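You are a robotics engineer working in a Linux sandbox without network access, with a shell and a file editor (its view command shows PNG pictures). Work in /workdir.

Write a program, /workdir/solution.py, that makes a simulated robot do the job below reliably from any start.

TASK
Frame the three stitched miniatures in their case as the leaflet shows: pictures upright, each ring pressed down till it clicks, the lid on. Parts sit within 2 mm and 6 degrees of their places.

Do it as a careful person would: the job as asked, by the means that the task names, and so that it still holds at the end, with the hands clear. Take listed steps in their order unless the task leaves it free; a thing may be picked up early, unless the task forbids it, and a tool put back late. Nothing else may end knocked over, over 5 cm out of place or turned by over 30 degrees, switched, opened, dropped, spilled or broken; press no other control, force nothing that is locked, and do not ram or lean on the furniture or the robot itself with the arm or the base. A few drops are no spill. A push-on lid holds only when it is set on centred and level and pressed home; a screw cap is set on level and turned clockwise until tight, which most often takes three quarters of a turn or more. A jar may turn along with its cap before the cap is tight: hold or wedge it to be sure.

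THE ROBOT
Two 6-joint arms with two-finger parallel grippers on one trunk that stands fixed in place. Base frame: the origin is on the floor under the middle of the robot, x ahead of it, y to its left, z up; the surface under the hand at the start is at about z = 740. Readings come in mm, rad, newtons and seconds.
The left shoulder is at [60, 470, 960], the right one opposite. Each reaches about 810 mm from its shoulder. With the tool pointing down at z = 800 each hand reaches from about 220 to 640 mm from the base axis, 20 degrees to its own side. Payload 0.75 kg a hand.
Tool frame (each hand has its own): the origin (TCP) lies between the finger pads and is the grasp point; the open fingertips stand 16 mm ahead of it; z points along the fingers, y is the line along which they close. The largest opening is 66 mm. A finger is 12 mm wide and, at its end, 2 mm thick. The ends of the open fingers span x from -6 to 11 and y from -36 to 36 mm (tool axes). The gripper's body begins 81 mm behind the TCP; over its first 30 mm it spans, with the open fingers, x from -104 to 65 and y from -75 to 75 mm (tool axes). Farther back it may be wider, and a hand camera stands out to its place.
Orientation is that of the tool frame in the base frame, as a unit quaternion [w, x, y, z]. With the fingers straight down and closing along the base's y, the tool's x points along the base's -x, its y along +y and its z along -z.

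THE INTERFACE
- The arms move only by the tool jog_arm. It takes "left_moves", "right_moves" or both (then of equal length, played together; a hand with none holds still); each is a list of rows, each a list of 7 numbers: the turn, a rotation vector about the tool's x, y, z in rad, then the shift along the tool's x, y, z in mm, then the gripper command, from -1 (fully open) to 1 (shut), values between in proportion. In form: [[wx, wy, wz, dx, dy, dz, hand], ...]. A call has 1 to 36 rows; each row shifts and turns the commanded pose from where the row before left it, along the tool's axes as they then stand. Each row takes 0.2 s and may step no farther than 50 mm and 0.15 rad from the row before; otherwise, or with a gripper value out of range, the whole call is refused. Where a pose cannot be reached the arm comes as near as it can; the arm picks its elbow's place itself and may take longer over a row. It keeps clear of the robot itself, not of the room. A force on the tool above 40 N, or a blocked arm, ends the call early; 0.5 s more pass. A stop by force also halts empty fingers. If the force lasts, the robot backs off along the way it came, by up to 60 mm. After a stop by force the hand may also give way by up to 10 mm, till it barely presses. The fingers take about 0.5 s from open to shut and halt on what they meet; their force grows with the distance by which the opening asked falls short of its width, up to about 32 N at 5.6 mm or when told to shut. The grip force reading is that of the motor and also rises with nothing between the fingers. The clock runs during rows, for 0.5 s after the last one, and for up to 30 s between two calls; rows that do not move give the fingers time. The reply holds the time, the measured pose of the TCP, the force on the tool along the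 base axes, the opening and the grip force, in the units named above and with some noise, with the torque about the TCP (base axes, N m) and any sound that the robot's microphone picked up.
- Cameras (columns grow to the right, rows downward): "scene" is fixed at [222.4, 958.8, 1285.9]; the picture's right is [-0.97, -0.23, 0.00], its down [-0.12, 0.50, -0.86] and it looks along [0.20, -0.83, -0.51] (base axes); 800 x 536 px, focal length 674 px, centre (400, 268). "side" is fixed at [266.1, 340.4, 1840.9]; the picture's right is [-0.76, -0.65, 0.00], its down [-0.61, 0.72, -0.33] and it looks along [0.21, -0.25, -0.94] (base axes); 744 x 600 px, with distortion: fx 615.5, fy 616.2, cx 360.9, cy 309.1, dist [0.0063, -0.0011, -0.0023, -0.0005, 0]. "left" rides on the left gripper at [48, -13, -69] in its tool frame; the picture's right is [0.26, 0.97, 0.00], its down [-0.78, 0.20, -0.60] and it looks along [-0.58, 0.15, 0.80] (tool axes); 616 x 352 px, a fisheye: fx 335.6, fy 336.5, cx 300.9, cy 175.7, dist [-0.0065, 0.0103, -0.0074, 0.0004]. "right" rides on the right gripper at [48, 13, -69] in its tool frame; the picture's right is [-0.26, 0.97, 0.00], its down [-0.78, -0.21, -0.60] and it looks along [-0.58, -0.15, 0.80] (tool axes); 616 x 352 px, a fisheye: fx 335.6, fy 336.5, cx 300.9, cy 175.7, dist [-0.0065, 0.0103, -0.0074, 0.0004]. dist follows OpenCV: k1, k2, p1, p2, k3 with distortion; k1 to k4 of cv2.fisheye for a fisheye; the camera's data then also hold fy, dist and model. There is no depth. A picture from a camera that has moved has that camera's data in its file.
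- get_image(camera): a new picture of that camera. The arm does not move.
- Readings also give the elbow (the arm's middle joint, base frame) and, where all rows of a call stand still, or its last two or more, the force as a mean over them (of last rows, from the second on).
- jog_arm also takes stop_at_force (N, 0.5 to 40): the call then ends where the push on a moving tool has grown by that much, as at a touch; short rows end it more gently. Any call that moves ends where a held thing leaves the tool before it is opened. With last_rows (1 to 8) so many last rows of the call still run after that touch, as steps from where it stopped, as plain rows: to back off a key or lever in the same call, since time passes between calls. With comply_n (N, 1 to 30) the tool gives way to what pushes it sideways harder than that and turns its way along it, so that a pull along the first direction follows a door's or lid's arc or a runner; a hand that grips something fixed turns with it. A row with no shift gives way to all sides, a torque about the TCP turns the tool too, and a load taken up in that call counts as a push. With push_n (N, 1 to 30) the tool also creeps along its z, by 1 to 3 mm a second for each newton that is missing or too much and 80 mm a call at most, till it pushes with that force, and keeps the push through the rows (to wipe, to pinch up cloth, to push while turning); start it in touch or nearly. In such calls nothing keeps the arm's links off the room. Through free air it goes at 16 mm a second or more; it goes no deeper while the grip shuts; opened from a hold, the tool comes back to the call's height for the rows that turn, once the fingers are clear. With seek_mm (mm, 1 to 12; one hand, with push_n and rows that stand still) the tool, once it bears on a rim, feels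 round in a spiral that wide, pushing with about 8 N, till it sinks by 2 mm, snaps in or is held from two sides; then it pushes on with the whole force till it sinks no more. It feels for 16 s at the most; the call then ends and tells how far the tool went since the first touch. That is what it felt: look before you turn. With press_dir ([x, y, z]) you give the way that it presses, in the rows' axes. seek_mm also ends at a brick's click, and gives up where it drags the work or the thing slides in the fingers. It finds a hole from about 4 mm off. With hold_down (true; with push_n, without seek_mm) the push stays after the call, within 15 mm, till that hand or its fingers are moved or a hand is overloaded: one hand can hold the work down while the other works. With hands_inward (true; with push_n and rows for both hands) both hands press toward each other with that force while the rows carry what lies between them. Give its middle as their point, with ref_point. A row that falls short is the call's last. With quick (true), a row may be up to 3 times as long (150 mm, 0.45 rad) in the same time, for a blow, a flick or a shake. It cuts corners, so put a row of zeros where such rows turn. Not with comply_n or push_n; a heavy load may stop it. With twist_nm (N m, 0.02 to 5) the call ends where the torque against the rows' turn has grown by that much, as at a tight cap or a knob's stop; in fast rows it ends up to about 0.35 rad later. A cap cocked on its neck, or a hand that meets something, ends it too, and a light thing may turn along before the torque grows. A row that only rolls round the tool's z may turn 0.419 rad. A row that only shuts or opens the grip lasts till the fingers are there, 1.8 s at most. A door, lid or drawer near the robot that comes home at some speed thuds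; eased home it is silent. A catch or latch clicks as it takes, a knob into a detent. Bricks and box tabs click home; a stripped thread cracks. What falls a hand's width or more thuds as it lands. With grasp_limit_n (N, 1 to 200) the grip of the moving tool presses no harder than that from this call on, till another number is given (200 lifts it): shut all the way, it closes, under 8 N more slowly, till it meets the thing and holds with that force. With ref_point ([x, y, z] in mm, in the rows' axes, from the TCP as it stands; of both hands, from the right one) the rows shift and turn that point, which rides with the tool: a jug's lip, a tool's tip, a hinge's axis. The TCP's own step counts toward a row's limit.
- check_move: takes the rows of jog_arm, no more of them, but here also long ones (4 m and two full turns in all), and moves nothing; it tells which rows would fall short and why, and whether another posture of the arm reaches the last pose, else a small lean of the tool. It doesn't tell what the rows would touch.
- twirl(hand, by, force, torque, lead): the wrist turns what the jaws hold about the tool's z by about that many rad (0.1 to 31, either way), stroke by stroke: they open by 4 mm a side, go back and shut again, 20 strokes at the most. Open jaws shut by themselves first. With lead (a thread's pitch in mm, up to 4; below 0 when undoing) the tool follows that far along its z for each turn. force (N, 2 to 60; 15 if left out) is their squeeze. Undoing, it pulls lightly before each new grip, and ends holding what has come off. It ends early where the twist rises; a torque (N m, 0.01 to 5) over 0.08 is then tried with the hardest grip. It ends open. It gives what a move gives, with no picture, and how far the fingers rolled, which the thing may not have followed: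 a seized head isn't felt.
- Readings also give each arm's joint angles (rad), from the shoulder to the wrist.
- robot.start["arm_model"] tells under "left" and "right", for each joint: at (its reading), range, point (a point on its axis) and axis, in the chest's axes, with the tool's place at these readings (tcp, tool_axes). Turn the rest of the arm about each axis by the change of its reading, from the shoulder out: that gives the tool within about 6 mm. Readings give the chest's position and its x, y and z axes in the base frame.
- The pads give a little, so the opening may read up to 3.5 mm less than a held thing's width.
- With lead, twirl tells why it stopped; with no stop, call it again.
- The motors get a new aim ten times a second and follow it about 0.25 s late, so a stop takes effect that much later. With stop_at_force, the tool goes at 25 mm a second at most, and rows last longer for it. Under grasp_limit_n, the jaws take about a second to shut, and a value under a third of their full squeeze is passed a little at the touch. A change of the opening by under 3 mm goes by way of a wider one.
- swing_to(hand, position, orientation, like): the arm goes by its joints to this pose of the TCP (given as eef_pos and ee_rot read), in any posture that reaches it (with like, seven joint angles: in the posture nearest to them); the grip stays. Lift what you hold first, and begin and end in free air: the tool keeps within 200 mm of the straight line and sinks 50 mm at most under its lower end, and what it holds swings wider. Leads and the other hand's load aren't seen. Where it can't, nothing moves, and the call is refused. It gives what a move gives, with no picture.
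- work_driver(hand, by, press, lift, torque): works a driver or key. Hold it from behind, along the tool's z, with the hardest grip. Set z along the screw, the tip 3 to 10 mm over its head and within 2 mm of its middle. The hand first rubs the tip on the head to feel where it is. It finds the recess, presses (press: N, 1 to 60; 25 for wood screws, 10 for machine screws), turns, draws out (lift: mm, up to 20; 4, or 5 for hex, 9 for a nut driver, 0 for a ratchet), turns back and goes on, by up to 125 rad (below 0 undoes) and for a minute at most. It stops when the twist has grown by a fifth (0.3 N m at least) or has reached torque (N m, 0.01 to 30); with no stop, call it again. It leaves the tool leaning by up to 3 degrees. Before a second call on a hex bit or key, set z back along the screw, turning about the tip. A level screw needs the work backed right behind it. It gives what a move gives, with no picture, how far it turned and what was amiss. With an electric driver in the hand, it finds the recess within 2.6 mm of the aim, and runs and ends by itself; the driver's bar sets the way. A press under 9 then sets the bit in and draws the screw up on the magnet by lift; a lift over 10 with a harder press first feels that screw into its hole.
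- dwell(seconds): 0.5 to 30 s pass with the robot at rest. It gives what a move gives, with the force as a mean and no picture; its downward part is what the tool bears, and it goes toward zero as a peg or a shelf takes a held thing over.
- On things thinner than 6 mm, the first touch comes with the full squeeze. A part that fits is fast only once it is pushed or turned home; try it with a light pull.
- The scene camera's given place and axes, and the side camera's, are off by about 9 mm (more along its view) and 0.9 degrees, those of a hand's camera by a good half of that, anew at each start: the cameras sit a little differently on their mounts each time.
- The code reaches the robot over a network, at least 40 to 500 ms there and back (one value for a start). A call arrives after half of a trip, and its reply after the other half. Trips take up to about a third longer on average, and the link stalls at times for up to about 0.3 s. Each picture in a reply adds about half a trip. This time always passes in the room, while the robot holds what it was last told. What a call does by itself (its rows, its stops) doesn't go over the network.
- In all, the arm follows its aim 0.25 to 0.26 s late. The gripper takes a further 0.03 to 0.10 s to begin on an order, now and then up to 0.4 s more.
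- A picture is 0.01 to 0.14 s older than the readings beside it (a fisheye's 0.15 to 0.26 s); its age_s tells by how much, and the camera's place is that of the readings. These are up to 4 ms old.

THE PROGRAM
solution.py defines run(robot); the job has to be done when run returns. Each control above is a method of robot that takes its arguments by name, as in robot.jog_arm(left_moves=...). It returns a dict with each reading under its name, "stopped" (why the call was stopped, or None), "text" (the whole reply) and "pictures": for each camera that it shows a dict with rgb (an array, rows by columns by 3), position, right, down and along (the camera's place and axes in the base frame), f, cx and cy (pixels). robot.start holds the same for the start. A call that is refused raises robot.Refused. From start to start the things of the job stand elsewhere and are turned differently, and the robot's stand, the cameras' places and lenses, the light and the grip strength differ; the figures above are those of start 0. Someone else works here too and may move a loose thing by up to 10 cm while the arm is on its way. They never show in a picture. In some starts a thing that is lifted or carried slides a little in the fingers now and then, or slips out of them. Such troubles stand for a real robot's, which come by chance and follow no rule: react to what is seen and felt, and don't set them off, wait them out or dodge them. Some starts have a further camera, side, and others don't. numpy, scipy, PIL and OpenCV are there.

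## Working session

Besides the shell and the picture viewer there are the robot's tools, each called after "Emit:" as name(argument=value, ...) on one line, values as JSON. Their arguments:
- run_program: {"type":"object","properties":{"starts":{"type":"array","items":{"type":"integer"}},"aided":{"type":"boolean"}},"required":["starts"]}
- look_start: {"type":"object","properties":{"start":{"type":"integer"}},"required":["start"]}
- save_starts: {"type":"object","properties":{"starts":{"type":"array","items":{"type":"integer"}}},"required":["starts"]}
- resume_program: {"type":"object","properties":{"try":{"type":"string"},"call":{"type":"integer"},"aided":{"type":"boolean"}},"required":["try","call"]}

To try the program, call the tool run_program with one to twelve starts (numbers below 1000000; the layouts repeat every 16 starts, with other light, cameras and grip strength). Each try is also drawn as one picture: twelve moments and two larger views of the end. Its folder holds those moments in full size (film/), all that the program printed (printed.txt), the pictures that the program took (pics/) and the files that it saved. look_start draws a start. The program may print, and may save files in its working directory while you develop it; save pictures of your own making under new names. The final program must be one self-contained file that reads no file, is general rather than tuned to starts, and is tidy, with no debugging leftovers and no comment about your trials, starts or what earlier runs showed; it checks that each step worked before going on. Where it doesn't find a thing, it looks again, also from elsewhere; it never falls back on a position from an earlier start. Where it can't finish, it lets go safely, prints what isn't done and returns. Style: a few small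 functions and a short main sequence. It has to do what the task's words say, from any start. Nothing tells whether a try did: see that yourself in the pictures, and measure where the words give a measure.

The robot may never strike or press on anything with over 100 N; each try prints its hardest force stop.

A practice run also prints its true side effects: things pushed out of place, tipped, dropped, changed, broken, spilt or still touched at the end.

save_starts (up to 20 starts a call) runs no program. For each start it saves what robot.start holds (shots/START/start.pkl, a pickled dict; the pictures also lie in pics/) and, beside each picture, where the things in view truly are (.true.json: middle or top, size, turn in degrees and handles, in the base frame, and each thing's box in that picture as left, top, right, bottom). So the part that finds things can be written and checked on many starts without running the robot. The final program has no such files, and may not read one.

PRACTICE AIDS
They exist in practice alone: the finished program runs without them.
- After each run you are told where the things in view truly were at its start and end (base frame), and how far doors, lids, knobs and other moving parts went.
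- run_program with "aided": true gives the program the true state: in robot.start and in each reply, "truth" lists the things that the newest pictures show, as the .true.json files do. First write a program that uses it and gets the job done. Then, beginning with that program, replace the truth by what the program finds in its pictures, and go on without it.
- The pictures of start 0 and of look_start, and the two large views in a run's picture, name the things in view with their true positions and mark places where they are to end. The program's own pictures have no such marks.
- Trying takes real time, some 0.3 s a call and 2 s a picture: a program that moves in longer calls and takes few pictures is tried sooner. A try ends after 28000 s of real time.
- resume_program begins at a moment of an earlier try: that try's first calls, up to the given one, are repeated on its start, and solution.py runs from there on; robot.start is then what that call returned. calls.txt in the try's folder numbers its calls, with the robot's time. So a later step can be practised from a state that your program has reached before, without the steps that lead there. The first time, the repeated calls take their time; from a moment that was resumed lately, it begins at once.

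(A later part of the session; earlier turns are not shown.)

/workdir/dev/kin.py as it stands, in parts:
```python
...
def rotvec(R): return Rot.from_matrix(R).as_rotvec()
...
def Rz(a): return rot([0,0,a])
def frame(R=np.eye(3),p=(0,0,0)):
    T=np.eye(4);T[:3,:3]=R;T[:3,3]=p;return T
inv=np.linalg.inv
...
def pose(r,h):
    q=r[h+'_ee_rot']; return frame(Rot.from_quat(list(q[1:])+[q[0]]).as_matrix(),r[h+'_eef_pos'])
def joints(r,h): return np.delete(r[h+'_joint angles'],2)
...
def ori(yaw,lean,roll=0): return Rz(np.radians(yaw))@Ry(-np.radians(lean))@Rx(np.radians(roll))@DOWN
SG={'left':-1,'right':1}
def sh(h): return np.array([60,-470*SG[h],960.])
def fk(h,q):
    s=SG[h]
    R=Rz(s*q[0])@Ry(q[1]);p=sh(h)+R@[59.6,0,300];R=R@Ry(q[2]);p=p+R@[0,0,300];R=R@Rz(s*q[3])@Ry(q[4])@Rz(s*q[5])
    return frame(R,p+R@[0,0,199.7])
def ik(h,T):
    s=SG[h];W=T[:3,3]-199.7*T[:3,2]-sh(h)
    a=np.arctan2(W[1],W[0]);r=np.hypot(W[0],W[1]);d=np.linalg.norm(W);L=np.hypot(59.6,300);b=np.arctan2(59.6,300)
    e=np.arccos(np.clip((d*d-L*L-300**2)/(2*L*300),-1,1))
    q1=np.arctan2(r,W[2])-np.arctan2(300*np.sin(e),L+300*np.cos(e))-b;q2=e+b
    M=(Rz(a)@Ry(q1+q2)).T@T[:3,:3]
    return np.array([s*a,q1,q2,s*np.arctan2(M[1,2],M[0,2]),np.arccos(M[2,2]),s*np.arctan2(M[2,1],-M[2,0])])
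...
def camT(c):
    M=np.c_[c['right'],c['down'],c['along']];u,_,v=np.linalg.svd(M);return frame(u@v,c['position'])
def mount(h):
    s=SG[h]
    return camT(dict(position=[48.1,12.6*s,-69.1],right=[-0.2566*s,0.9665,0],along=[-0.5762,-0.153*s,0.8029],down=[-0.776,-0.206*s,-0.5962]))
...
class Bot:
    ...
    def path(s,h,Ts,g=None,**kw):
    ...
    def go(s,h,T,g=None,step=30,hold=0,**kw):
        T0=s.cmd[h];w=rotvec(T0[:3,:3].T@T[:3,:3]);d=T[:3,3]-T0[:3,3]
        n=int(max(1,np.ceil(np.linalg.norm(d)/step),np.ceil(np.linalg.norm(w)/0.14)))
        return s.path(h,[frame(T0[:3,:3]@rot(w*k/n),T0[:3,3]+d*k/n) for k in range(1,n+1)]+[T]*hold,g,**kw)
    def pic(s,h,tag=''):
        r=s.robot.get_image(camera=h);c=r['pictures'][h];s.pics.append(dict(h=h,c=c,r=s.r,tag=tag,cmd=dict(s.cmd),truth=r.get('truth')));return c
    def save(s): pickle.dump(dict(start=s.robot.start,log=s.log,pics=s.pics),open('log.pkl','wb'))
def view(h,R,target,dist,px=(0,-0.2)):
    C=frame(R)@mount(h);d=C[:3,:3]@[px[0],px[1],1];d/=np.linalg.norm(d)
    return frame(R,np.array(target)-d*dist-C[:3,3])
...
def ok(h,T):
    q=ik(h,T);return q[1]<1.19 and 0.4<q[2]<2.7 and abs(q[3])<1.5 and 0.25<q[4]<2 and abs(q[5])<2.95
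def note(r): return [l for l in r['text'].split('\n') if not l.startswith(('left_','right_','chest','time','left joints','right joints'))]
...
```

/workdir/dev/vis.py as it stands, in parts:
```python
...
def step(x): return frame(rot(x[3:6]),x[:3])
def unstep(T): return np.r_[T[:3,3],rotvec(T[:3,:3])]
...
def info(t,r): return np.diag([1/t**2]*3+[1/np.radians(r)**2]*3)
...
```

View /workdir/v/a.jpg

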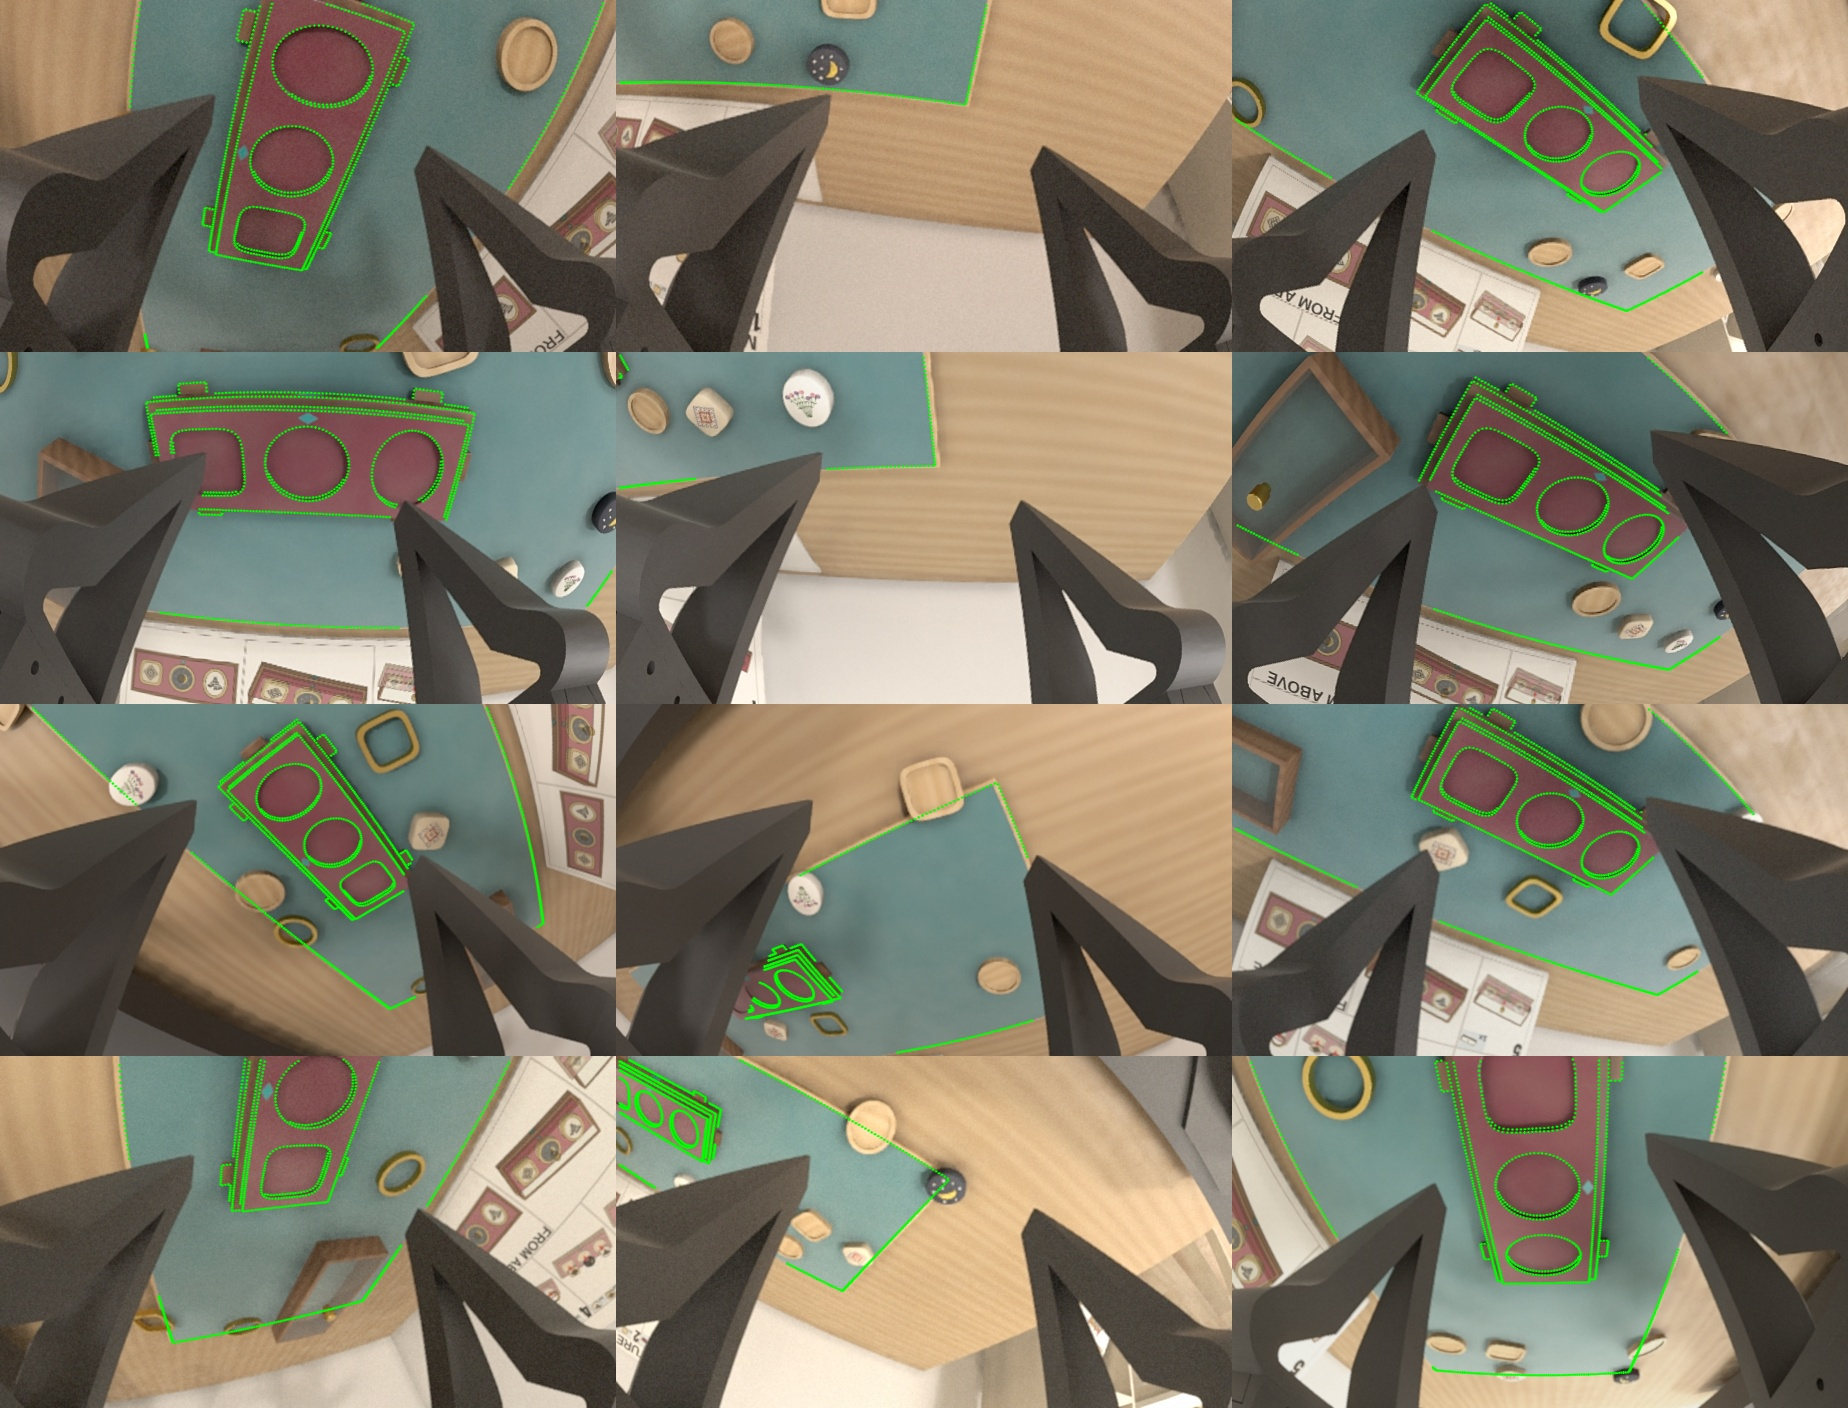

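```bash
cd /workdir; cat > t.py <<'E'
import sys; sys.path.insert(0,'dev')
from vis import *
G=pickle.load(open('dev/ba.pkl','rb'));M=pickle.load(open('dev/mounts.pkl','rb'))
np.set_printoptions(precision=1)
for s in(0,4,9,13):
  for h in SG:
    X=[x for x in G if x['s']==s and x['h']==h][:14];D=[]
    for x in X:
        C=x['C'].copy();C[2,3]=748.6
        Tt=C@inv(x['T'])@inv(M[s,h]);Tr=camT(x['p']['c'])@inv(mount(h));q=ik(h,Tr);d=(ik(h,Tt)-q)*1000;D.append(d)
        if s==4: print(q*100,d,Tt[:3,3]-Tr[:3,3],np.degrees(rotvec(Tt[:3,:3]@Tr[:3,:3].T)),(q-ik(h,x['p']['cmd'][h]))*1000)
    print(s,h,np.mean(D,0),np.std(D,0))
E
python3 t.py
```

```text
0 left [ 15.1  -3.8   8.4 -43.5 -14.7  -5.2] [3.4 3.9 9.7 5.7 8.  7.4]
0 right [-19.2   7.6 -13.2  26.9  34.4 -87.8] [ 2.1  4.5 10.3  4.2  7.9  4.5]
[ 82.2 106.6  49.9  -2.  152.5  22.5] [  0.9 -19.8  38.1  -1.  -20.9  45.8] [-1.2  0.8  0.3] [-0.2 -0.1  2.5] [ -2.3   7.1 -15.4   1.5  11.9   1.3]
[ 71.   88.5  75.7   0.  152.6 -86. ] [-1.7 -3.7  3.7  0.5  0.  44.3] [0.1 1.  1. ] [ 0.  -0.   2.6] [ 1.8 26.6 -4.3  0.3  1.2  6.1]
[ 82.7  97.6  55.8   1.7 156.1  54.1] [  2.5 -21.5  41.7  -2.2 -24.8  46.3] [-1.8  0.4  0. ] [-0.2 -0.1  2.5] [ -2.6   6.5 -16.   -1.6  13.9  -3. ]
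[  56.9   79.8   62.4    4.9  163.8 -184.1] [ -8.1  52.  -94.1  11.3  56.9  41. ] [ 4.1  0.3 -1.2] [-0.1  1.2  2.5] [ 1.  26.9 -5.7  1.   6.4  7.3]
[  61.5   63.4  113.    13.2  121.  -143.9] [-3.1 -0.2 -4.4  0.3  7.4 43.2] [0.7 1.4 1.3] [-0.1  0.6  2.5] [ -1.1  27.  -12.7   0.8   8.4  -4. ]
[ 67.9  68.9 120.3   8.8 110.7 -44.3] [-1.  -6.3  8.3 -0.6 -3.  45.3] [-0.5  1.3  0.9] [-0.2  0.3  2.6] [-1.3 -8.4 -2.4  2.2 -0.9 -4.8]
[ 97.1  64.3  95.4 -11.6 137.4 130.8] [  6.5  -9.1  21.   -7.9 -15.7  50.6] [-2.4 -0.3 -1.2] [-0.5 -0.3  2.3] [ 0.3 -3.   5.9 -4.  -1.6  1. ]
[ 94.9  47.9 131.1  -7.2 105.1 125.4] [  4.4  -6.8  15.5  -6.6 -13.2  50.2] [-1.8  0.2 -0.9] [-0.7  0.2  2.3] [ 1.2 22.1 -5.2 -6.7  6.  -0.4]
[ 89.3  52.1 142.4 -23.1  81.7 -57.6] [ 0.2 -5.4 11.1 -4.8 -6.5 49.6] [-0.8  1.5 -0.3] [-0.9  0.3  2.4] [ 3.3 -9.6 -0.5 -2.7 -1.7  5.2]
[  59.6   61.4  104.9   16.8  130.2 -142.3] [-3.7  0.7 -7.1  1.2  9.2 43.1] [0.9 1.5 1.7] [-0.1  0.7  2.5] [-5.2 -3.8  6.  -1.3  2.1 -2.7]
[  60.7   56.8  109.5   12.3  129.2 -143.8] [-3.4  0.1 -5.1  1.3  7.2 42.6] [0.7 1.4 1.4] [-0.2  0.6  2.5] [-5.6 23.8 -9.   4.   8.2 -0.6]
[ 88.6  43.4 160.6  -2.8  68.   28.5] [ 2.5 -4.9 11.3 -7.1 -9.1 53.5] [-1.4  0.9 -0.6] [-0.7  0.6  2.5] [-3.9 19.2 -5.9 -1.   5.4 -4.6]
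[ 82.4  31.9 167.5 -10.9  71.5 -75.6] [ 0.2 -5.7 10.9 -4.2 -6.4 49. ] [-1.   1.6 -0.4] [-0.9  0.5  2.4] [  3.4  25.6 -14.6  -2.8   9.2   3.7]
[ 82.2  31.  159.6   8.4  93.   60.8] [ 0.3 -5.   7.5  1.4 -4.5 42.1] [-1.1  0.7  0.2] [-0.5  0.6  2.3] [ 0.2 18.9  3.2 -2.4  6.  -8.7]
4 left [-0.3 -2.5  4.2 -1.3 -1.7 46.2] [ 3.6 16.4 30.6  4.7 19.   3.7]
[ 91.4  73.8 106.9   3.3  97.1  29.3] [-24.2  -1.1   4.1  50.9  21.3   9.1] [ 1.9 -7.4 -1.8] [ 0.8  3.3 -2.5] [ 4.1 -7.5  0.6 -6.9 12.   8. ]
[ 87.9  52.5 121.2  -6.2 125.3   5. ] [-22.3  -1.4   6.3  45.4  15.9  12.1] [-0.8 -5.8 -2.1] [ 0.8  2.8 -2.4] [  2.5  25.5 -20.2   5.4   9.9   5. ]
[ 80.8  75.4 104.7  14.8 106.4 -17.9] [-24.7   0.3   0.4  49.4  23.7   8.1] [ 1.6 -6.6 -0.1] [ 1.   3.1 -2.3] [ -0.8 -10.3  11.4  -0.2   4.5   0.3]
[ 90.4  82.   98.7 -13.4 106.9 -19.2] [-25.7  -0.7   1.8  51.4  22.7   7.8] [ 1.7 -8.5 -2.3] [ 0.8  3.1 -2.7] [-3.1 -8.   9.3  7.9  4.  -1.9]
[ 82.4  58.9 117.8  20.7 108.9 -10.9] [-24.   -0.7   3.6  48.7  21.1   8.4] [ 1.  -5.8  0. ] [ 1.   3.1 -2.1] [ 4.2 18.9  1.2 -6.6 -1.9  2. ]
[ 76.6  70.6  89.4  -3.1 144.4 -85.1] [-25.2   5.3 -11.6  46.9  30.7   7.9] [ 0.5 -6.1  0.1] [ 1.   2.9 -2. ] [ 0.7 -5.1 -0.9  6.9  6.2  1.1]
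[114.   91.5  49.1 -25.6 146.5 161.3] [-21.1 -12.9  31.4  45.6   1.5  14.9] [ 1.6 -6.6 -5. ] [ 0.3  2.9 -1.6] [  1.3   2.6 -11.9   0.4   9.9  -8.8]
[ 79.1  50.4 147.7  18.3  71.8 -82.3] [-26.9  -0.2   2.9  52.7  22.5   3.4] [ 2.7 -7.8 -1.4] [ 1.1  3.1 -2.7] [-0.1 20.5 -3.4 -1.2 -0.5  2. ]
[ 95.9  42.9 163.4 -19.2  62.7  81.9] [-26.2  -0.6   9.2  52.8  10.3   3.4] [ 3.1 -9.3 -4.6] [ 0.7  2.8 -3.2] [-3.7 18.2 -5.4  3.  -3.5 -8.1]
[ 92.6  72.7 118.8 -16.4  86.6 114.4] [-22.7   0.9   0.4  49.2  20.4  11.6] [ 2.1 -7.7 -3. ] [ 0.8  2.9 -3. ] [ 1.2 -7.9  9.3 -2.4 -2.2 -7.1]
[ 84.3  69.9 102.9  -0.4 129.2  -3.5] [-22.4   0.7   1.5  45.9  20.5  12.2] [-0.3 -5.7 -1.2] [ 0.8  2.9 -2.4] [ 1.5 22.   6.   0.5 -1.  -2.6]
[ 88.1  72.9  87.6  -4.3 142.6   2.5] [-21.2  -1.6   4.4  44.5  19.5  13.5] [-0.7 -5.7 -1.1] [ 0.7  2.8 -2.1] [ 1.4 -0.  -5.2  3.   4.8 -4. ]
[ 90.4  44.5 141.3 -23.6  97.2 -70.3] [-25.   -1.4   4.3  45.8  19.1  10.9] [ 1.  -8.7 -3.4] [ 0.8  2.8 -3. ] [-0.9 20.  -7.9  5.3  4.2 -2.9]
[102.4  57.  124.8 -25.   89.5 192.7] [-21.6  -3.7  12.4  43.5   8.5  14.5] [ 2.3 -8.2 -4.6] [ 0.7  2.8 -2.7] [-2.9 -8.9  9.3 -0.3  0.3 -2. ]
4 right [-23.8  -1.2   5.1  48.   18.4   9.9] [1.8 3.8 8.9 3.  7.1 3.5]
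9 left [ -0.9 -25.3  43.8  11.8 -35.9 -71.2] [ 4.8 18.9 37.6  5.5 21.8  6.8]
9 right [  7.2 -15.9  20.7  -1.5 -20.3  34.2] [2.1 4.9 9.1 4.2 4.8 6.2]
13 left [ 11.4 -18.1  30.7 -14.2 -34.7  15.7] [ 3.   5.4 11.2  3.4  7.2  4.8]
13 right [ -5.2 -18.2  30.3  28.5 -30.4  21.6] [ 2.8 10.5 21.2  5.1 11.5  6.5]
```

```bash
cd /workdir; cat > t.py <<'E'
import sys; sys.path.insert(0,'dev')
from vis import *
G=pickle.load(open('dev/ba.pkl','rb'));M=pickle.load(open('dev/mounts.pkl','rb'))
np.set_printoptions(precision=2)
for mode in(0,1):
 allm=[]
 for s in(0,4,9,13):
  for h in SG:
    X=[x for x in G if x['s']==s and x['h']==h]
    for x in X:
        x['q']=ik(h,camT(x['p']['c'])@inv(mount(h)));x['C'][2,3]=748.6
        A=np.eye(6);t=inv(M[s,h])[:3,3];A[:3,3:]=np.cross(np.eye(3),t) # twist about the TCP
        cov=inv(x['H']+np.eye(6)*1e-6)+A@inv(info(.3,.1))@A.T
        x['L']=np.linalg.cholesky(inv(cov)).T
    def pred(x,z):
        q=x['q'];d=z[:6].copy()
        if mode: 
            T=fk(h,q);W=T[:3,3]-199.7*T[:3,2]-sh(h)
            d[1]+=z[12]*np.hypot(*W[:2])/500;d[2]+=z[13]*np.sin(q[1]+q[2]);d[4]+=z[14]*np.sin(q[1]+q[2]+q[4])
        return fk(h,q+d)@step(z[6:12])@M[s,h]
    def res(z): return np.r_[np.concatenate([x['L']@unstep(inv(pred(x,z))@x['C']@inv(x['T'])) for x in X]),z/np.r_[[.05]*6,[3]*3,[.01]*3,[.02]*3]]
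    r=least_squares(res,np.zeros(15),loss='soft_l1');z=r.x
    E=[]
    for x in X[:14]:
        a=pred(x,z)@inv(M[s,h]);b=x['C']@inv(x['T'])@inv(M[s,h]);E.append(np.r_[b[:3,3]-a[:3,3],np.degrees(rotvec(b[:3,:3]@a[:3,:3].T))])
    print(s,h[0],(z[:6]*1000).round(),z[6:9],z[9:12]*57,z[12:]*1000,'res',np.std(E,0));allm.append(z[6:12])
 print(np.mean(allm,0),np.std(allm,0))
E
python3 t.py
```

```text
0 l [ 13.   0.   5. -36. -17. -11.] [ 1.35 -0.16 -1.46] [-0.02 -0.05  0.03] [0. 0. 0.] res [0.44 0.46 1.15 0.11 0.19 0.15]
0 r [-18.  10. -13.  26.  29. -84.] [ 0.42 -0.   -1.76] [-0.02  0.11 -0.1 ] [0. 0. 0.] res [0.55 0.67 0.58 0.08 0.18 0.08]
4 l [ 1.  2. -0.  0. -2. 44.] [ 1.21  0.18 -1.55] [ 0.06 -0.14 -0.08] [0. 0. 0.] res [0.88 0.19 0.94 0.07 0.27 0.1 ]
4 r [-23.   7.  -1.  47.  16.  10.] [ 0.31 -0.04 -2.93] [-0.06  0.04  0.02] [0. 0. 0.] res [0.59 0.48 0.67 0.08 0.13 0.07]
9 l [ -1.  -8.  13.  12. -19. -69.] [ 2.08 -0.57 -1.48] [-0.02 -0.3   0.09] [0. 0. 0.] res [0.79 0.88 0.98 0.16 0.22 0.11]
9 r [  7. -10.   8.  -4. -13.  34.] [1.34 0.22 0.33] [-0.1  -0.05  0.06] [0. 0. 0.] res [0.36 0.66 0.27 0.06 0.1  0.09]
13 l [ 11.  -9.  15. -13. -25.  14.] [ 1.41 -0.36 -0.71] [ 0.   -0.09 -0.03] [0. 0. 0.] res [0.5  0.71 0.69 0.09 0.13 0.09]
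13 r [ -5.  -3.   8.  27. -20.  22.] [ 1.89  0.88 -2.12] [-0.09 -0.12  0.05] [0. 0. 0.] res [0.52 0.87 0.49 0.1  0.13 0.07]
[ 1.25  0.02 -1.46 -0.   -0.    0.  ] [0.58 0.41 0.9  0.   0.   0.  ]
0 l [ 13.  -8.  33. -35. -12. -11.] [ 1.23 -0.12  0.44] [-0.05  0.02  0.03] [  5.96 -31.29   7.41] res [0.52 0.42 1.04 0.08 0.26 0.15]
0 r [-19.  26. -42.  26.  24. -85.] [ 0.65  0.29 -1.33] [-0.06  0.11 -0.1 ] [-14.78  30.76  16.77] res [0.52 0.57 0.42 0.14 0.17 0.08]
4 l [ 0.  1.  0.  0. -2. 44.] [ 1.22  0.14 -1.37] [ 0.07 -0.14 -0.08] [ 0.65 -0.93  2.21] res [0.89 0.19 0.94 0.07 0.27 0.1 ]
4 r [-24.  21. -49.  48.  11.   9.] [ 0.92 -0.02 -1.25] [-0.04  0.07  0.02] [-14.85  47.4   30.89] res [0.43 0.41 0.64 0.19 0.15 0.06]
9 l [ -0. -22.  15.  12. -17. -69.] [ 2.04 -0.19  0.31] [-0.02 -0.26  0.09] [ 9.04  2.3  -6.87] res [0.83 0.65 0.88 0.17 0.2  0.11]
9 r [  7.  -1. -55.  -4. -20.  33.] [1.66 0.36 1.47] [-0.14 -0.01  0.06] [-11.87  66.82  28.59] res [0.45 0.63 0.5  0.13 0.11 0.08]
13 l [ 12. -14.   7. -13. -26.  14.] [ 1.35 -0.2  -0.58] [-0.01 -0.07 -0.03] [ 4.59  9.63 -1.12] res [0.46 0.69 0.74 0.11 0.12 0.09]
13 r [ -5.  -4. -11.  27. -22.  22.] [ 1.83  0.94 -2.12] [-0.11 -0.12  0.05] [ 0.09 20.65  3.13] res [0.43 0.82 0.59 0.09 0.12 0.08]
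[ 1.36  0.15 -0.55 -0.   -0.    0.  ] [0.43 0.36 1.12 0.   0.   0.  ]
```

```bash
cd /workdir; cat > solution.py <<'E'
import sys; sys.path.insert(0,'/workdir/dev')
from kin import *
def run(robot):
    sys.stdout=open('out.txt','w')
    b=Bot(robot); tr={t['name']:t for t in robot.start['truth']}
    rng=np.random.default_rng(int(tr['case lid']['centre'][0]))
    park={h:frame(ori(0,0),[350,-350*SG[h],950]) for h in SG}
    for h in SG: b.go(h,park[h])
    mid=np.array([0,-9,2,0,-3,0])/1000;half=np.array([2.5,14,7,5,6,5])/1000
    for h in SG:
      for trial in range(6):
        T=frame(ori(SG[h]*rng.choice([0,45,80]),rng.uniform(5,20)),[500,-rng.uniform(110,180)*SG[h],850]);q=ik(h,T)
        U=T.copy();U[2,3]+=30;b.go(h,U);b.go(h,T,step=10)
        def show(tag): print(h[0],tag,pose(b.r,h)[:3,3]-T[:3,3],((ik(h,pose(b.r,h))-q)*1000).round(1),((ik(h,b.cmd[h])-q)*1000).round(1))
        show('--')
        if trial%2:
            off=mid.copy()
            for k in range(5):
                b.path(h,[fk(h,q+off+(-1)**i*half*a) for i,a in enumerate(np.linspace(3,1,10))]+[fk(h,q+off)]*2);show('dither')
                off+=(q-ik(h,pose(b.r,h)))*(1 if k==0 else 0.6)
        else:
            off=np.zeros(6)
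            for k in range(7):
                e=q-(ik(h,pose(b.r,h))+joints(b.r,h))/2
                off=np.where(e>0.0012,np.maximum(off+0.8*e,mid+0.6*half),np.where(e<-0.0012,np.minimum(off+0.8*e,mid-0.6*half),off))
                b.path(h,[fk(h,q+off)]*2);show('fb')
      b.go(h,park[h])
    for h in SG:
        b.go(h,park[h],-0.4,hold=3);b.pic(h,'finger');b.go(h,park[h],-1,hold=3);b.pic(h,'finger')
        for n,t in tr.items():
            if 'board' in n or 'leaflet' in n or (t['centre'][1]>0)!=(h=='left'): continue
            d=np.array(t['centre'])-sh(h);az=np.degrees(np.arctan2(d[1],d[0]));k=0
            for _ in range(300):
                T=view(h,ori(az+rng.uniform(-30,30),rng.uniform(-5,35))@Rz(rng.uniform(-.8,.8)),t['centre'],rng.uniform(130,170)+(70 if 'case' in n else 0),(0,-0.25))
                if not ok(h,T) or T[2,3]<815 or T[0,3]>660: continue
                A=b.cmd[h].copy();A[2,3]=max(870,A[2,3]);B=T.copy();B[2,3]=max(870,B[2,3])
                if k==0: b.go(h,A);b.go(h,B)
                r=b.go(h,T,hold=3);b.pic(h,n);k+=1
                if note(r): print(note(r))
                if k==(4 if 'case' in n else 2): break
        A=b.cmd[h].copy();A[2,3]=900;b.go(h,A);b.go(h,park[h])
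    b.save();sys.stdout.flush()
E
```

```text
(no output)
```

Emit:
run_program(starts=[5,6,12], aided=true)

```text
start 5: the program crashed; ended at 20 s after 14 calls; force stops 0; side effects: none; picture: runs/005_start5/film.png
truly, at the start (base frame, mm): oval frame back middle [373.0, 312.0, 752.0], turned 174.0 degrees; posy miniature middle [591.0, 10.0, 755.0], turned -144.0 degrees; square frame back middle [631.0, 354.0, 753.0], turned -14.0 degrees; sampler miniature middle [649.0, 280.0, 755.0], turned -104.0 degrees; round frame back middle [473.0, 299.0, 753.0], turned 143.0 degrees; moon miniature middle [538.0, 429.0, 753.0], turned 116.0 degrees; case lid middle [570.0, -225.0, 773.0], turned -90.0 degrees; oval frame ring middle [666.0, -126.0, 753.0], turned -105.0 degrees; square frame ring middle [371.0, -50.0, 752.0], turned 149.0 degrees; round frame ring middle [464.0, -379.0, 749.0], turned 30.0 degrees; miniature case middle [500.0, 30.0, 758.0], turned -90.0 degrees; teal project board middle [540.0, 30.0, 747.0], turned -90.0 degrees
truly, at the end (base frame, mm): oval frame back middle [373.0, 312.0, 752.0], turned 174.0 degrees; posy miniature middle [591.0, 10.0, 755.0], turned -144.0 degrees; square frame back middle [631.0, 354.0, 753.0], turned -14.0 degrees; sampler miniature middle [649.0, 280.0, 755.0], turned -104.0 degrees; round frame back middle [473.0, 299.0, 753.0], turned 143.0 degrees; moon miniature middle [538.0, 429.0, 753.0], turned 116.0 degrees; case lid middle [570.0, -225.0, 773.0], turned -90.0 degrees; oval frame ring middle [666.0, -126.0, 753.0], turned -105.0 degrees; square frame ring middle [371.0, -50.0, 752.0], turned 149.0 degrees; round frame ring middle [464.0, -379.0, 749.0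], turned 30.0 degrees; miniature case middle [500.0, 30.0, 758.0], turned -90.0 degrees; teal project board middle [540.0, 30.0, 747.0], turned -90.0 degrees; miniature set leaflet middle [829.0, 22.0, 873.0], turned -90.0 degrees
Traceback (most recent call last):
  File "solution.py", line 19, in run
    b.path(h,[fk(h,q+off+(-1)**i*half*a) for i,a in enumerate(np.linspace(3,1,10))]+[fk(h,q+off)]*2);show('dither')
    ~~~~~~^^^^^^^^^^^^^^^^^^^^^^^^^^^^^^^^^^^^^^^^^^^^^^^^^^^^^^^^^^^^^^^^^^^^^^^^^^^^^^^^^^^^^^^^^^
  File "/workdir/dev/kin.py", line 68, in path
    s.r=s.robot.jog_arm(**{h+'_moves':rows[k:k+36]},**kw)
        ~~~~~~~~~~~~~~~^^^^^^^^^^^^^^^^^^^^^^^^^^^^^^^^^^
Refused: row 2 steps farther than a row can; nothing moved

start 6: the program crashed; ended at 18 s after 14 calls; force stops 0; side effects: none; picture: runs/005_start6/film.png
truly, at the start (base frame, mm): oval frame back middle [645.0, 112.0, 753.0], turned 52.0 degrees; posy miniature middle [607.0, 188.0, 755.0], turned -94.0 degrees; square frame back middle [374.0, 149.0, 753.0], turned 177.0 degrees; sampler miniature middle [372.0, 9.0, 755.0], turned -115.0 degrees; round frame back middle [367.0, 338.0, 751.0], turned 27.0 degrees; moon miniature middle [650.0, 266.0, 755.0], turned 7.0 degrees; case lid middle [629.0, -327.0, 773.0], turned 179.0 degrees; oval frame ring middle [394.0, -413.0, 751.0], turned 124.0 degrees; square frame ring middle [393.0, -175.0, 753.0], turned 35.0 degrees; round frame ring middle [431.0, -251.0, 753.0], turned 2.0 degrees; miniature case middle [500.0, -20.0, 758.0], turned -90.0 degrees; teal project board middle [540.0, -20.0, 747.0], turned -90.0 degrees
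truly, at the end (base frame, mm): oval frame back middle [645.0, 112.0, 753.0], turned 52.0 degrees; posy miniature middle [607.0, 188.0, 755.0], turned -94.0 degrees; square frame back middle [374.0, 149.0, 753.0], turned 177.0 degrees; sampler miniature middle [372.0, 9.0, 755.0], turned -115.0 degrees; round frame back middle [367.0, 338.0, 751.0], turned 27.0 degrees; moon miniature middle [650.0, 266.0, 755.0], turned 7.0 degrees; case lid middle [629.0, -327.0, 773.0], turned 179.0 degrees; oval frame ring middle [394.0, -413.0, 751.0], turned 124.0 degrees; square frame ring middle [393.0, -175.0, 753.0], turned 35.0 degrees; round frame ring middle [431.0, -251.0, 753.0], turned 2.0 degrees; miniature case middle [500.0, -20.0, 758.0], turned -90.0 degrees; teal project board middle [540.0, -20.0, 747.0], turned -90.0 degrees; miniature set leaflet middle [833.0, 34.0, 873.0], turned -90.0 degrees
Traceback (most recent call last):
  File "solution.py", line 19, in run
    b.path(h,[fk(h,q+off+(-1)**i*half*a) for i,a in enumerate(np.linspace(3,1,10))]+[fk(h,q+off)]*2);show('dither')
    ~~~~~~^^^^^^^^^^^^^^^^^^^^^^^^^^^^^^^^^^^^^^^^^^^^^^^^^^^^^^^^^^^^^^^^^^^^^^^^^^^^^^^^^^^^^^^^^^
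  File "/workdir/dev/kin.py", line 68, in path
    s.r=s.robot.jog_arm(**{h+'_moves':rows[k:k+36]},**kw)
        ~~~~~~~~~~~~~~~^^^^^^^^^^^^^^^^^^^^^^^^^^^^^^^^^^
Refused: row 2 steps farther than a row can; nothing moved

start 12: the program crashed; ended at 19 s after 14 calls; force stops 0; side effects: none; picture: runs/005_start12/film.png
truly, at the start (base frame, mm): oval frame back middle [459.0, 374.0, 752.0], turned -142.0 degrees; posy miniature middle [462.0, 196.0, 755.0], turned -78.0 degrees; square frame back middle [536.0, 142.0, 753.0], turned -150.0 degrees; sampler miniature middle [371.0, 329.0, 754.0], turned -4.0 degrees; round frame back middle [620.0, 88.0, 753.0], turned -119.0 degrees; moon miniature middle [656.0, 417.0, 746.0], turned 89.0 degrees; case lid middle [597.0, -263.0, 773.0], turned -115.0 degrees; oval frame ring middle [425.0, -349.0, 753.0], turned -177.0 degrees; square frame ring middle [382.0, -83.0, 753.0], turned -47.0 degrees; round frame ring middle [632.0, -57.0, 753.0], turned 103.0 degrees; miniature case middle [500.0, -20.0, 758.0], turned -90.0 degrees; teal project board middle [540.0, -20.0, 747.0], turned -90.0 degrees
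truly, at the end (base frame, mm): oval frame back middle [459.0, 374.0, 752.0], turned -142.0 degrees; posy miniature middle [462.0, 196.0, 755.0], turned -78.0 degrees; square frame back middle [536.0, 142.0, 753.0], turned -150.0 degrees; sampler miniature middle [371.0, 329.0, 754.0], turned -4.0 degrees; round frame back middle [620.0, 88.0, 753.0], turned -119.0 degrees; moon miniature middle [656.0, 417.0, 746.0], turned 89.0 degrees; case lid middle [597.0, -263.0, 773.0], turned -115.0 degrees; oval frame ring middle [425.0, -349.0, 753.0], turned -177.0 degrees; square frame ring middle [382.0, -83.0, 753.0], turned -47.0 degrees; round frame ring middle [632.0, -57.0, 753.0], turned 103.0 degrees; miniature case middle [500.0, -20.0, 758.0], turned -90.0 degrees; teal project board middle [540.0, -20.0, 747.0], turned -90.0 degrees; miniature set leaflet middle [821.0, -7.0, 873.0], turned -89.0 degrees
Traceback (most recent call last):
  File "solution.py", line 19, in run
    b.path(h,[fk(h,q+off+(-1)**i*half*a) for i,a in enumerate(np.linspace(3,1,10))]+[fk(h,q+off)]*2);show('dither')
    ~~~~~~^^^^^^^^^^^^^^^^^^^^^^^^^^^^^^^^^^^^^^^^^^^^^^^^^^^^^^^^^^^^^^^^^^^^^^^^^^^^^^^^^^^^^^^^^^
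  File "/workdir/dev/kin.py", line 68, in path
    s.r=s.robot.jog_arm(**{h+'_moves':rows[k:k+36]},**kw)
        ~~~~~~~~~~~~~~~^^^^^^^^^^^^^^^^^^^^^^^^^^^^^^^^^^
Refused: row 2 steps farther than a row can; nothing moved
```

```bash
cd /workdir && ls -la . dev runs && cat solution.py
```

```text
.:
total 52
drwxr-xr-x  8 agent agent 4096 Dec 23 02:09 .
drwxr-xr-x 22 root  root  4096 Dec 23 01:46 ..
-rw-r--r--  1 agent agent 3616 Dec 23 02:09 ba.py
drwxr-xr-x  3 agent agent 4096 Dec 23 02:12 dev
-rw-r--r--  1 agent agent 2682 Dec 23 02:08 fing.py
-rw-r--r--  1 agent agent  825 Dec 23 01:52 mont.py
drwxr-xr-x  2 agent agent 4096 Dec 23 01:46 pics
drwxr-xr-x 11 agent agent 4096 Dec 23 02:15 runs
drwxr-xr-x 22 agent agent 4096 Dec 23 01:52 shots
-rw-r--r--  1 agent agent 2368 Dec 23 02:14 solution.py
drwxr-xr-x  3 agent agent 4096 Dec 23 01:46 start0
-rw-r--r--  1 agent agent 1367 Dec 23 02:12 t.py
drwxr-xr-x  2 agent agent 4096 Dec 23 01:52 v

dev:
total 1276
drwxr-xr-x 3 agent agent    4096 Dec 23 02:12 .
drwxr-xr-x 8 agent agent    4096 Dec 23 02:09 ..
drwxr-xr-x 2 agent agent    4096 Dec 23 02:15 __pycache__
-rw-r--r-- 1 agent agent 1237901 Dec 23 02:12 ba.pkl
-rw-r--r-- 1 agent agent   28282 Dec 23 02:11 ba0.pkl
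-rw-r--r-- 1 agent agent    5152 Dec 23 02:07 kin.py
-rw-r--r-- 1 agent agent    6773 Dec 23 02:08 mounts.pkl
-rw-r--r-- 1 agent agent    5609 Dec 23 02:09 vis.py

runs:
total 44
drwxr-xr-x 11 agent agent 4096 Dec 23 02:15 .
drwxr-xr-x  8 agent agent 4096 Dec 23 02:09 ..
drwxr-xr-x  4 agent agent 4096 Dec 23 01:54 002_start0
drwxr-xr-x  4 agent agent 4096 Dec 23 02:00 003_start0
drwxr-xr-x  4 agent agent 4096 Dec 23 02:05 004_start0
drwxr-xr-x  4 agent agent 4096 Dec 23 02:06 004_start13
drwxr-xr-x  4 agent agent 4096 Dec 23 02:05 004_start4
drwxr-xr-x  4 agent agent 4096 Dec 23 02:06 004_start9
drwxr-xr-x  4 agent agent 4096 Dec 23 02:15 005_start12
drwxr-xr-x  4 agent agent 4096 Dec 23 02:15 005_start5
drwxr-xr-x  4 agent agent 4096 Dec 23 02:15 005_start6
import sys; sys.path.insert(0,'/workdir/dev')
from kin import *
def run(robot):
    sys.stdout=open('out.txt','w')
    b=Bot(robot); tr={t['name']:t for t in robot.start['truth']}
    rng=np.random.default_rng(int(tr['case lid']['centre'][0]))
    park={h:frame(ori(0,0),[350,-350*SG[h],950]) for h in SG}
    for h in SG: b.go(h,park[h])
    mid=np.array([0,-9,2,0,-3,0])/1000;half=np.array([2.5,14,7,5,6,5])/1000
    for h in SG:
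      for trial in range(6):
        T=frame(ori(SG[h]*rng.choice([0,45,80]),rng.uniform(5,20)),[500,-rng.uniform(110,180)*SG[h],850]);q=ik(h,T)
        U=T.copy();U[2,3]+=30;b.go(h,U);b.go(h,T,step=10)
        def show(tag): print(h[0],tag,pose(b.r,h)[:3,3]-T[:3,3],((ik(h,pose(b.r,h))-q)*1000).round(1),((ik(h,b.cmd[h])-q)*1000).round(1))
        show('--')
        if trial%2:
            off=mid.copy()
            for k in range(5):
                b.path(h,[fk(h,q+off+(-1)**i*half*a) for i,a in enumerate(np.linspace(3,1,10))]+[fk(h,q+off)]*2);show('dither')
                off+=(q-ik(h,pose(b.r,h)))*(1 if k==0 else 0.6)
        else:
            off=np.zeros(6)
            for k in range(7):
                e=q-(ik(h,pose(b.r,h))+joints(b.r,h))/2
                off=np.where(e>0.0012,np.maximum(off+0.8*e,mid+0.6*half),np.where(e<-0.0012,np.minimum(off+0.8*e,mid-0.6*half),off))
                b.path(h,[fk(h,q+off)]*2);show('fb')
      b.go(h,park[h])
    for h in SG:
        b.go(h,park[h],-0.4,hold=3);b.pic(h,'finger');b.go(h,park[h],-1,hold=3);b.pic(h,'finger')
        for n,t in tr.items():
            if 'board' in n or 'leaflet' in n or (t['centre'][1]>0)!=(h=='left'): continue
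            d=np.array(t['centre'])-sh(h);az=np.degrees(np.arctan2(d[1],d[0]));k=0
            for _ in range(300):
                T=view(h,ori(az+rng.uniform(-30,30),rng.uniform(-5,35))@Rz(rng.uniform(-.8,.8)),t['centre'],rng.uniform(130,170)+(70 if 'case' in n else 0),(0,-0.25))
                if not ok(h,T) or T[2,3]<815 or T[0,3]>660: continue
                A=b.cmd[h].copy();A[2,3]=max(870,A[2,3]);B=T.copy();B[2,3]=max(870,B[2,3])
                if k==0: b.go(h,A);b.go(h,B)
                r=b.go(h,T,hold=3);b.pic(h,n);k+=1
                if note(r): print(note(r))
                if k==(4 if 'case' in n else 2): break
        A=b.cmd[h].copy();A[2,3]=900;b.go(h,A);b.go(h,park[h])
    b.save();sys.stdout.flush()
```

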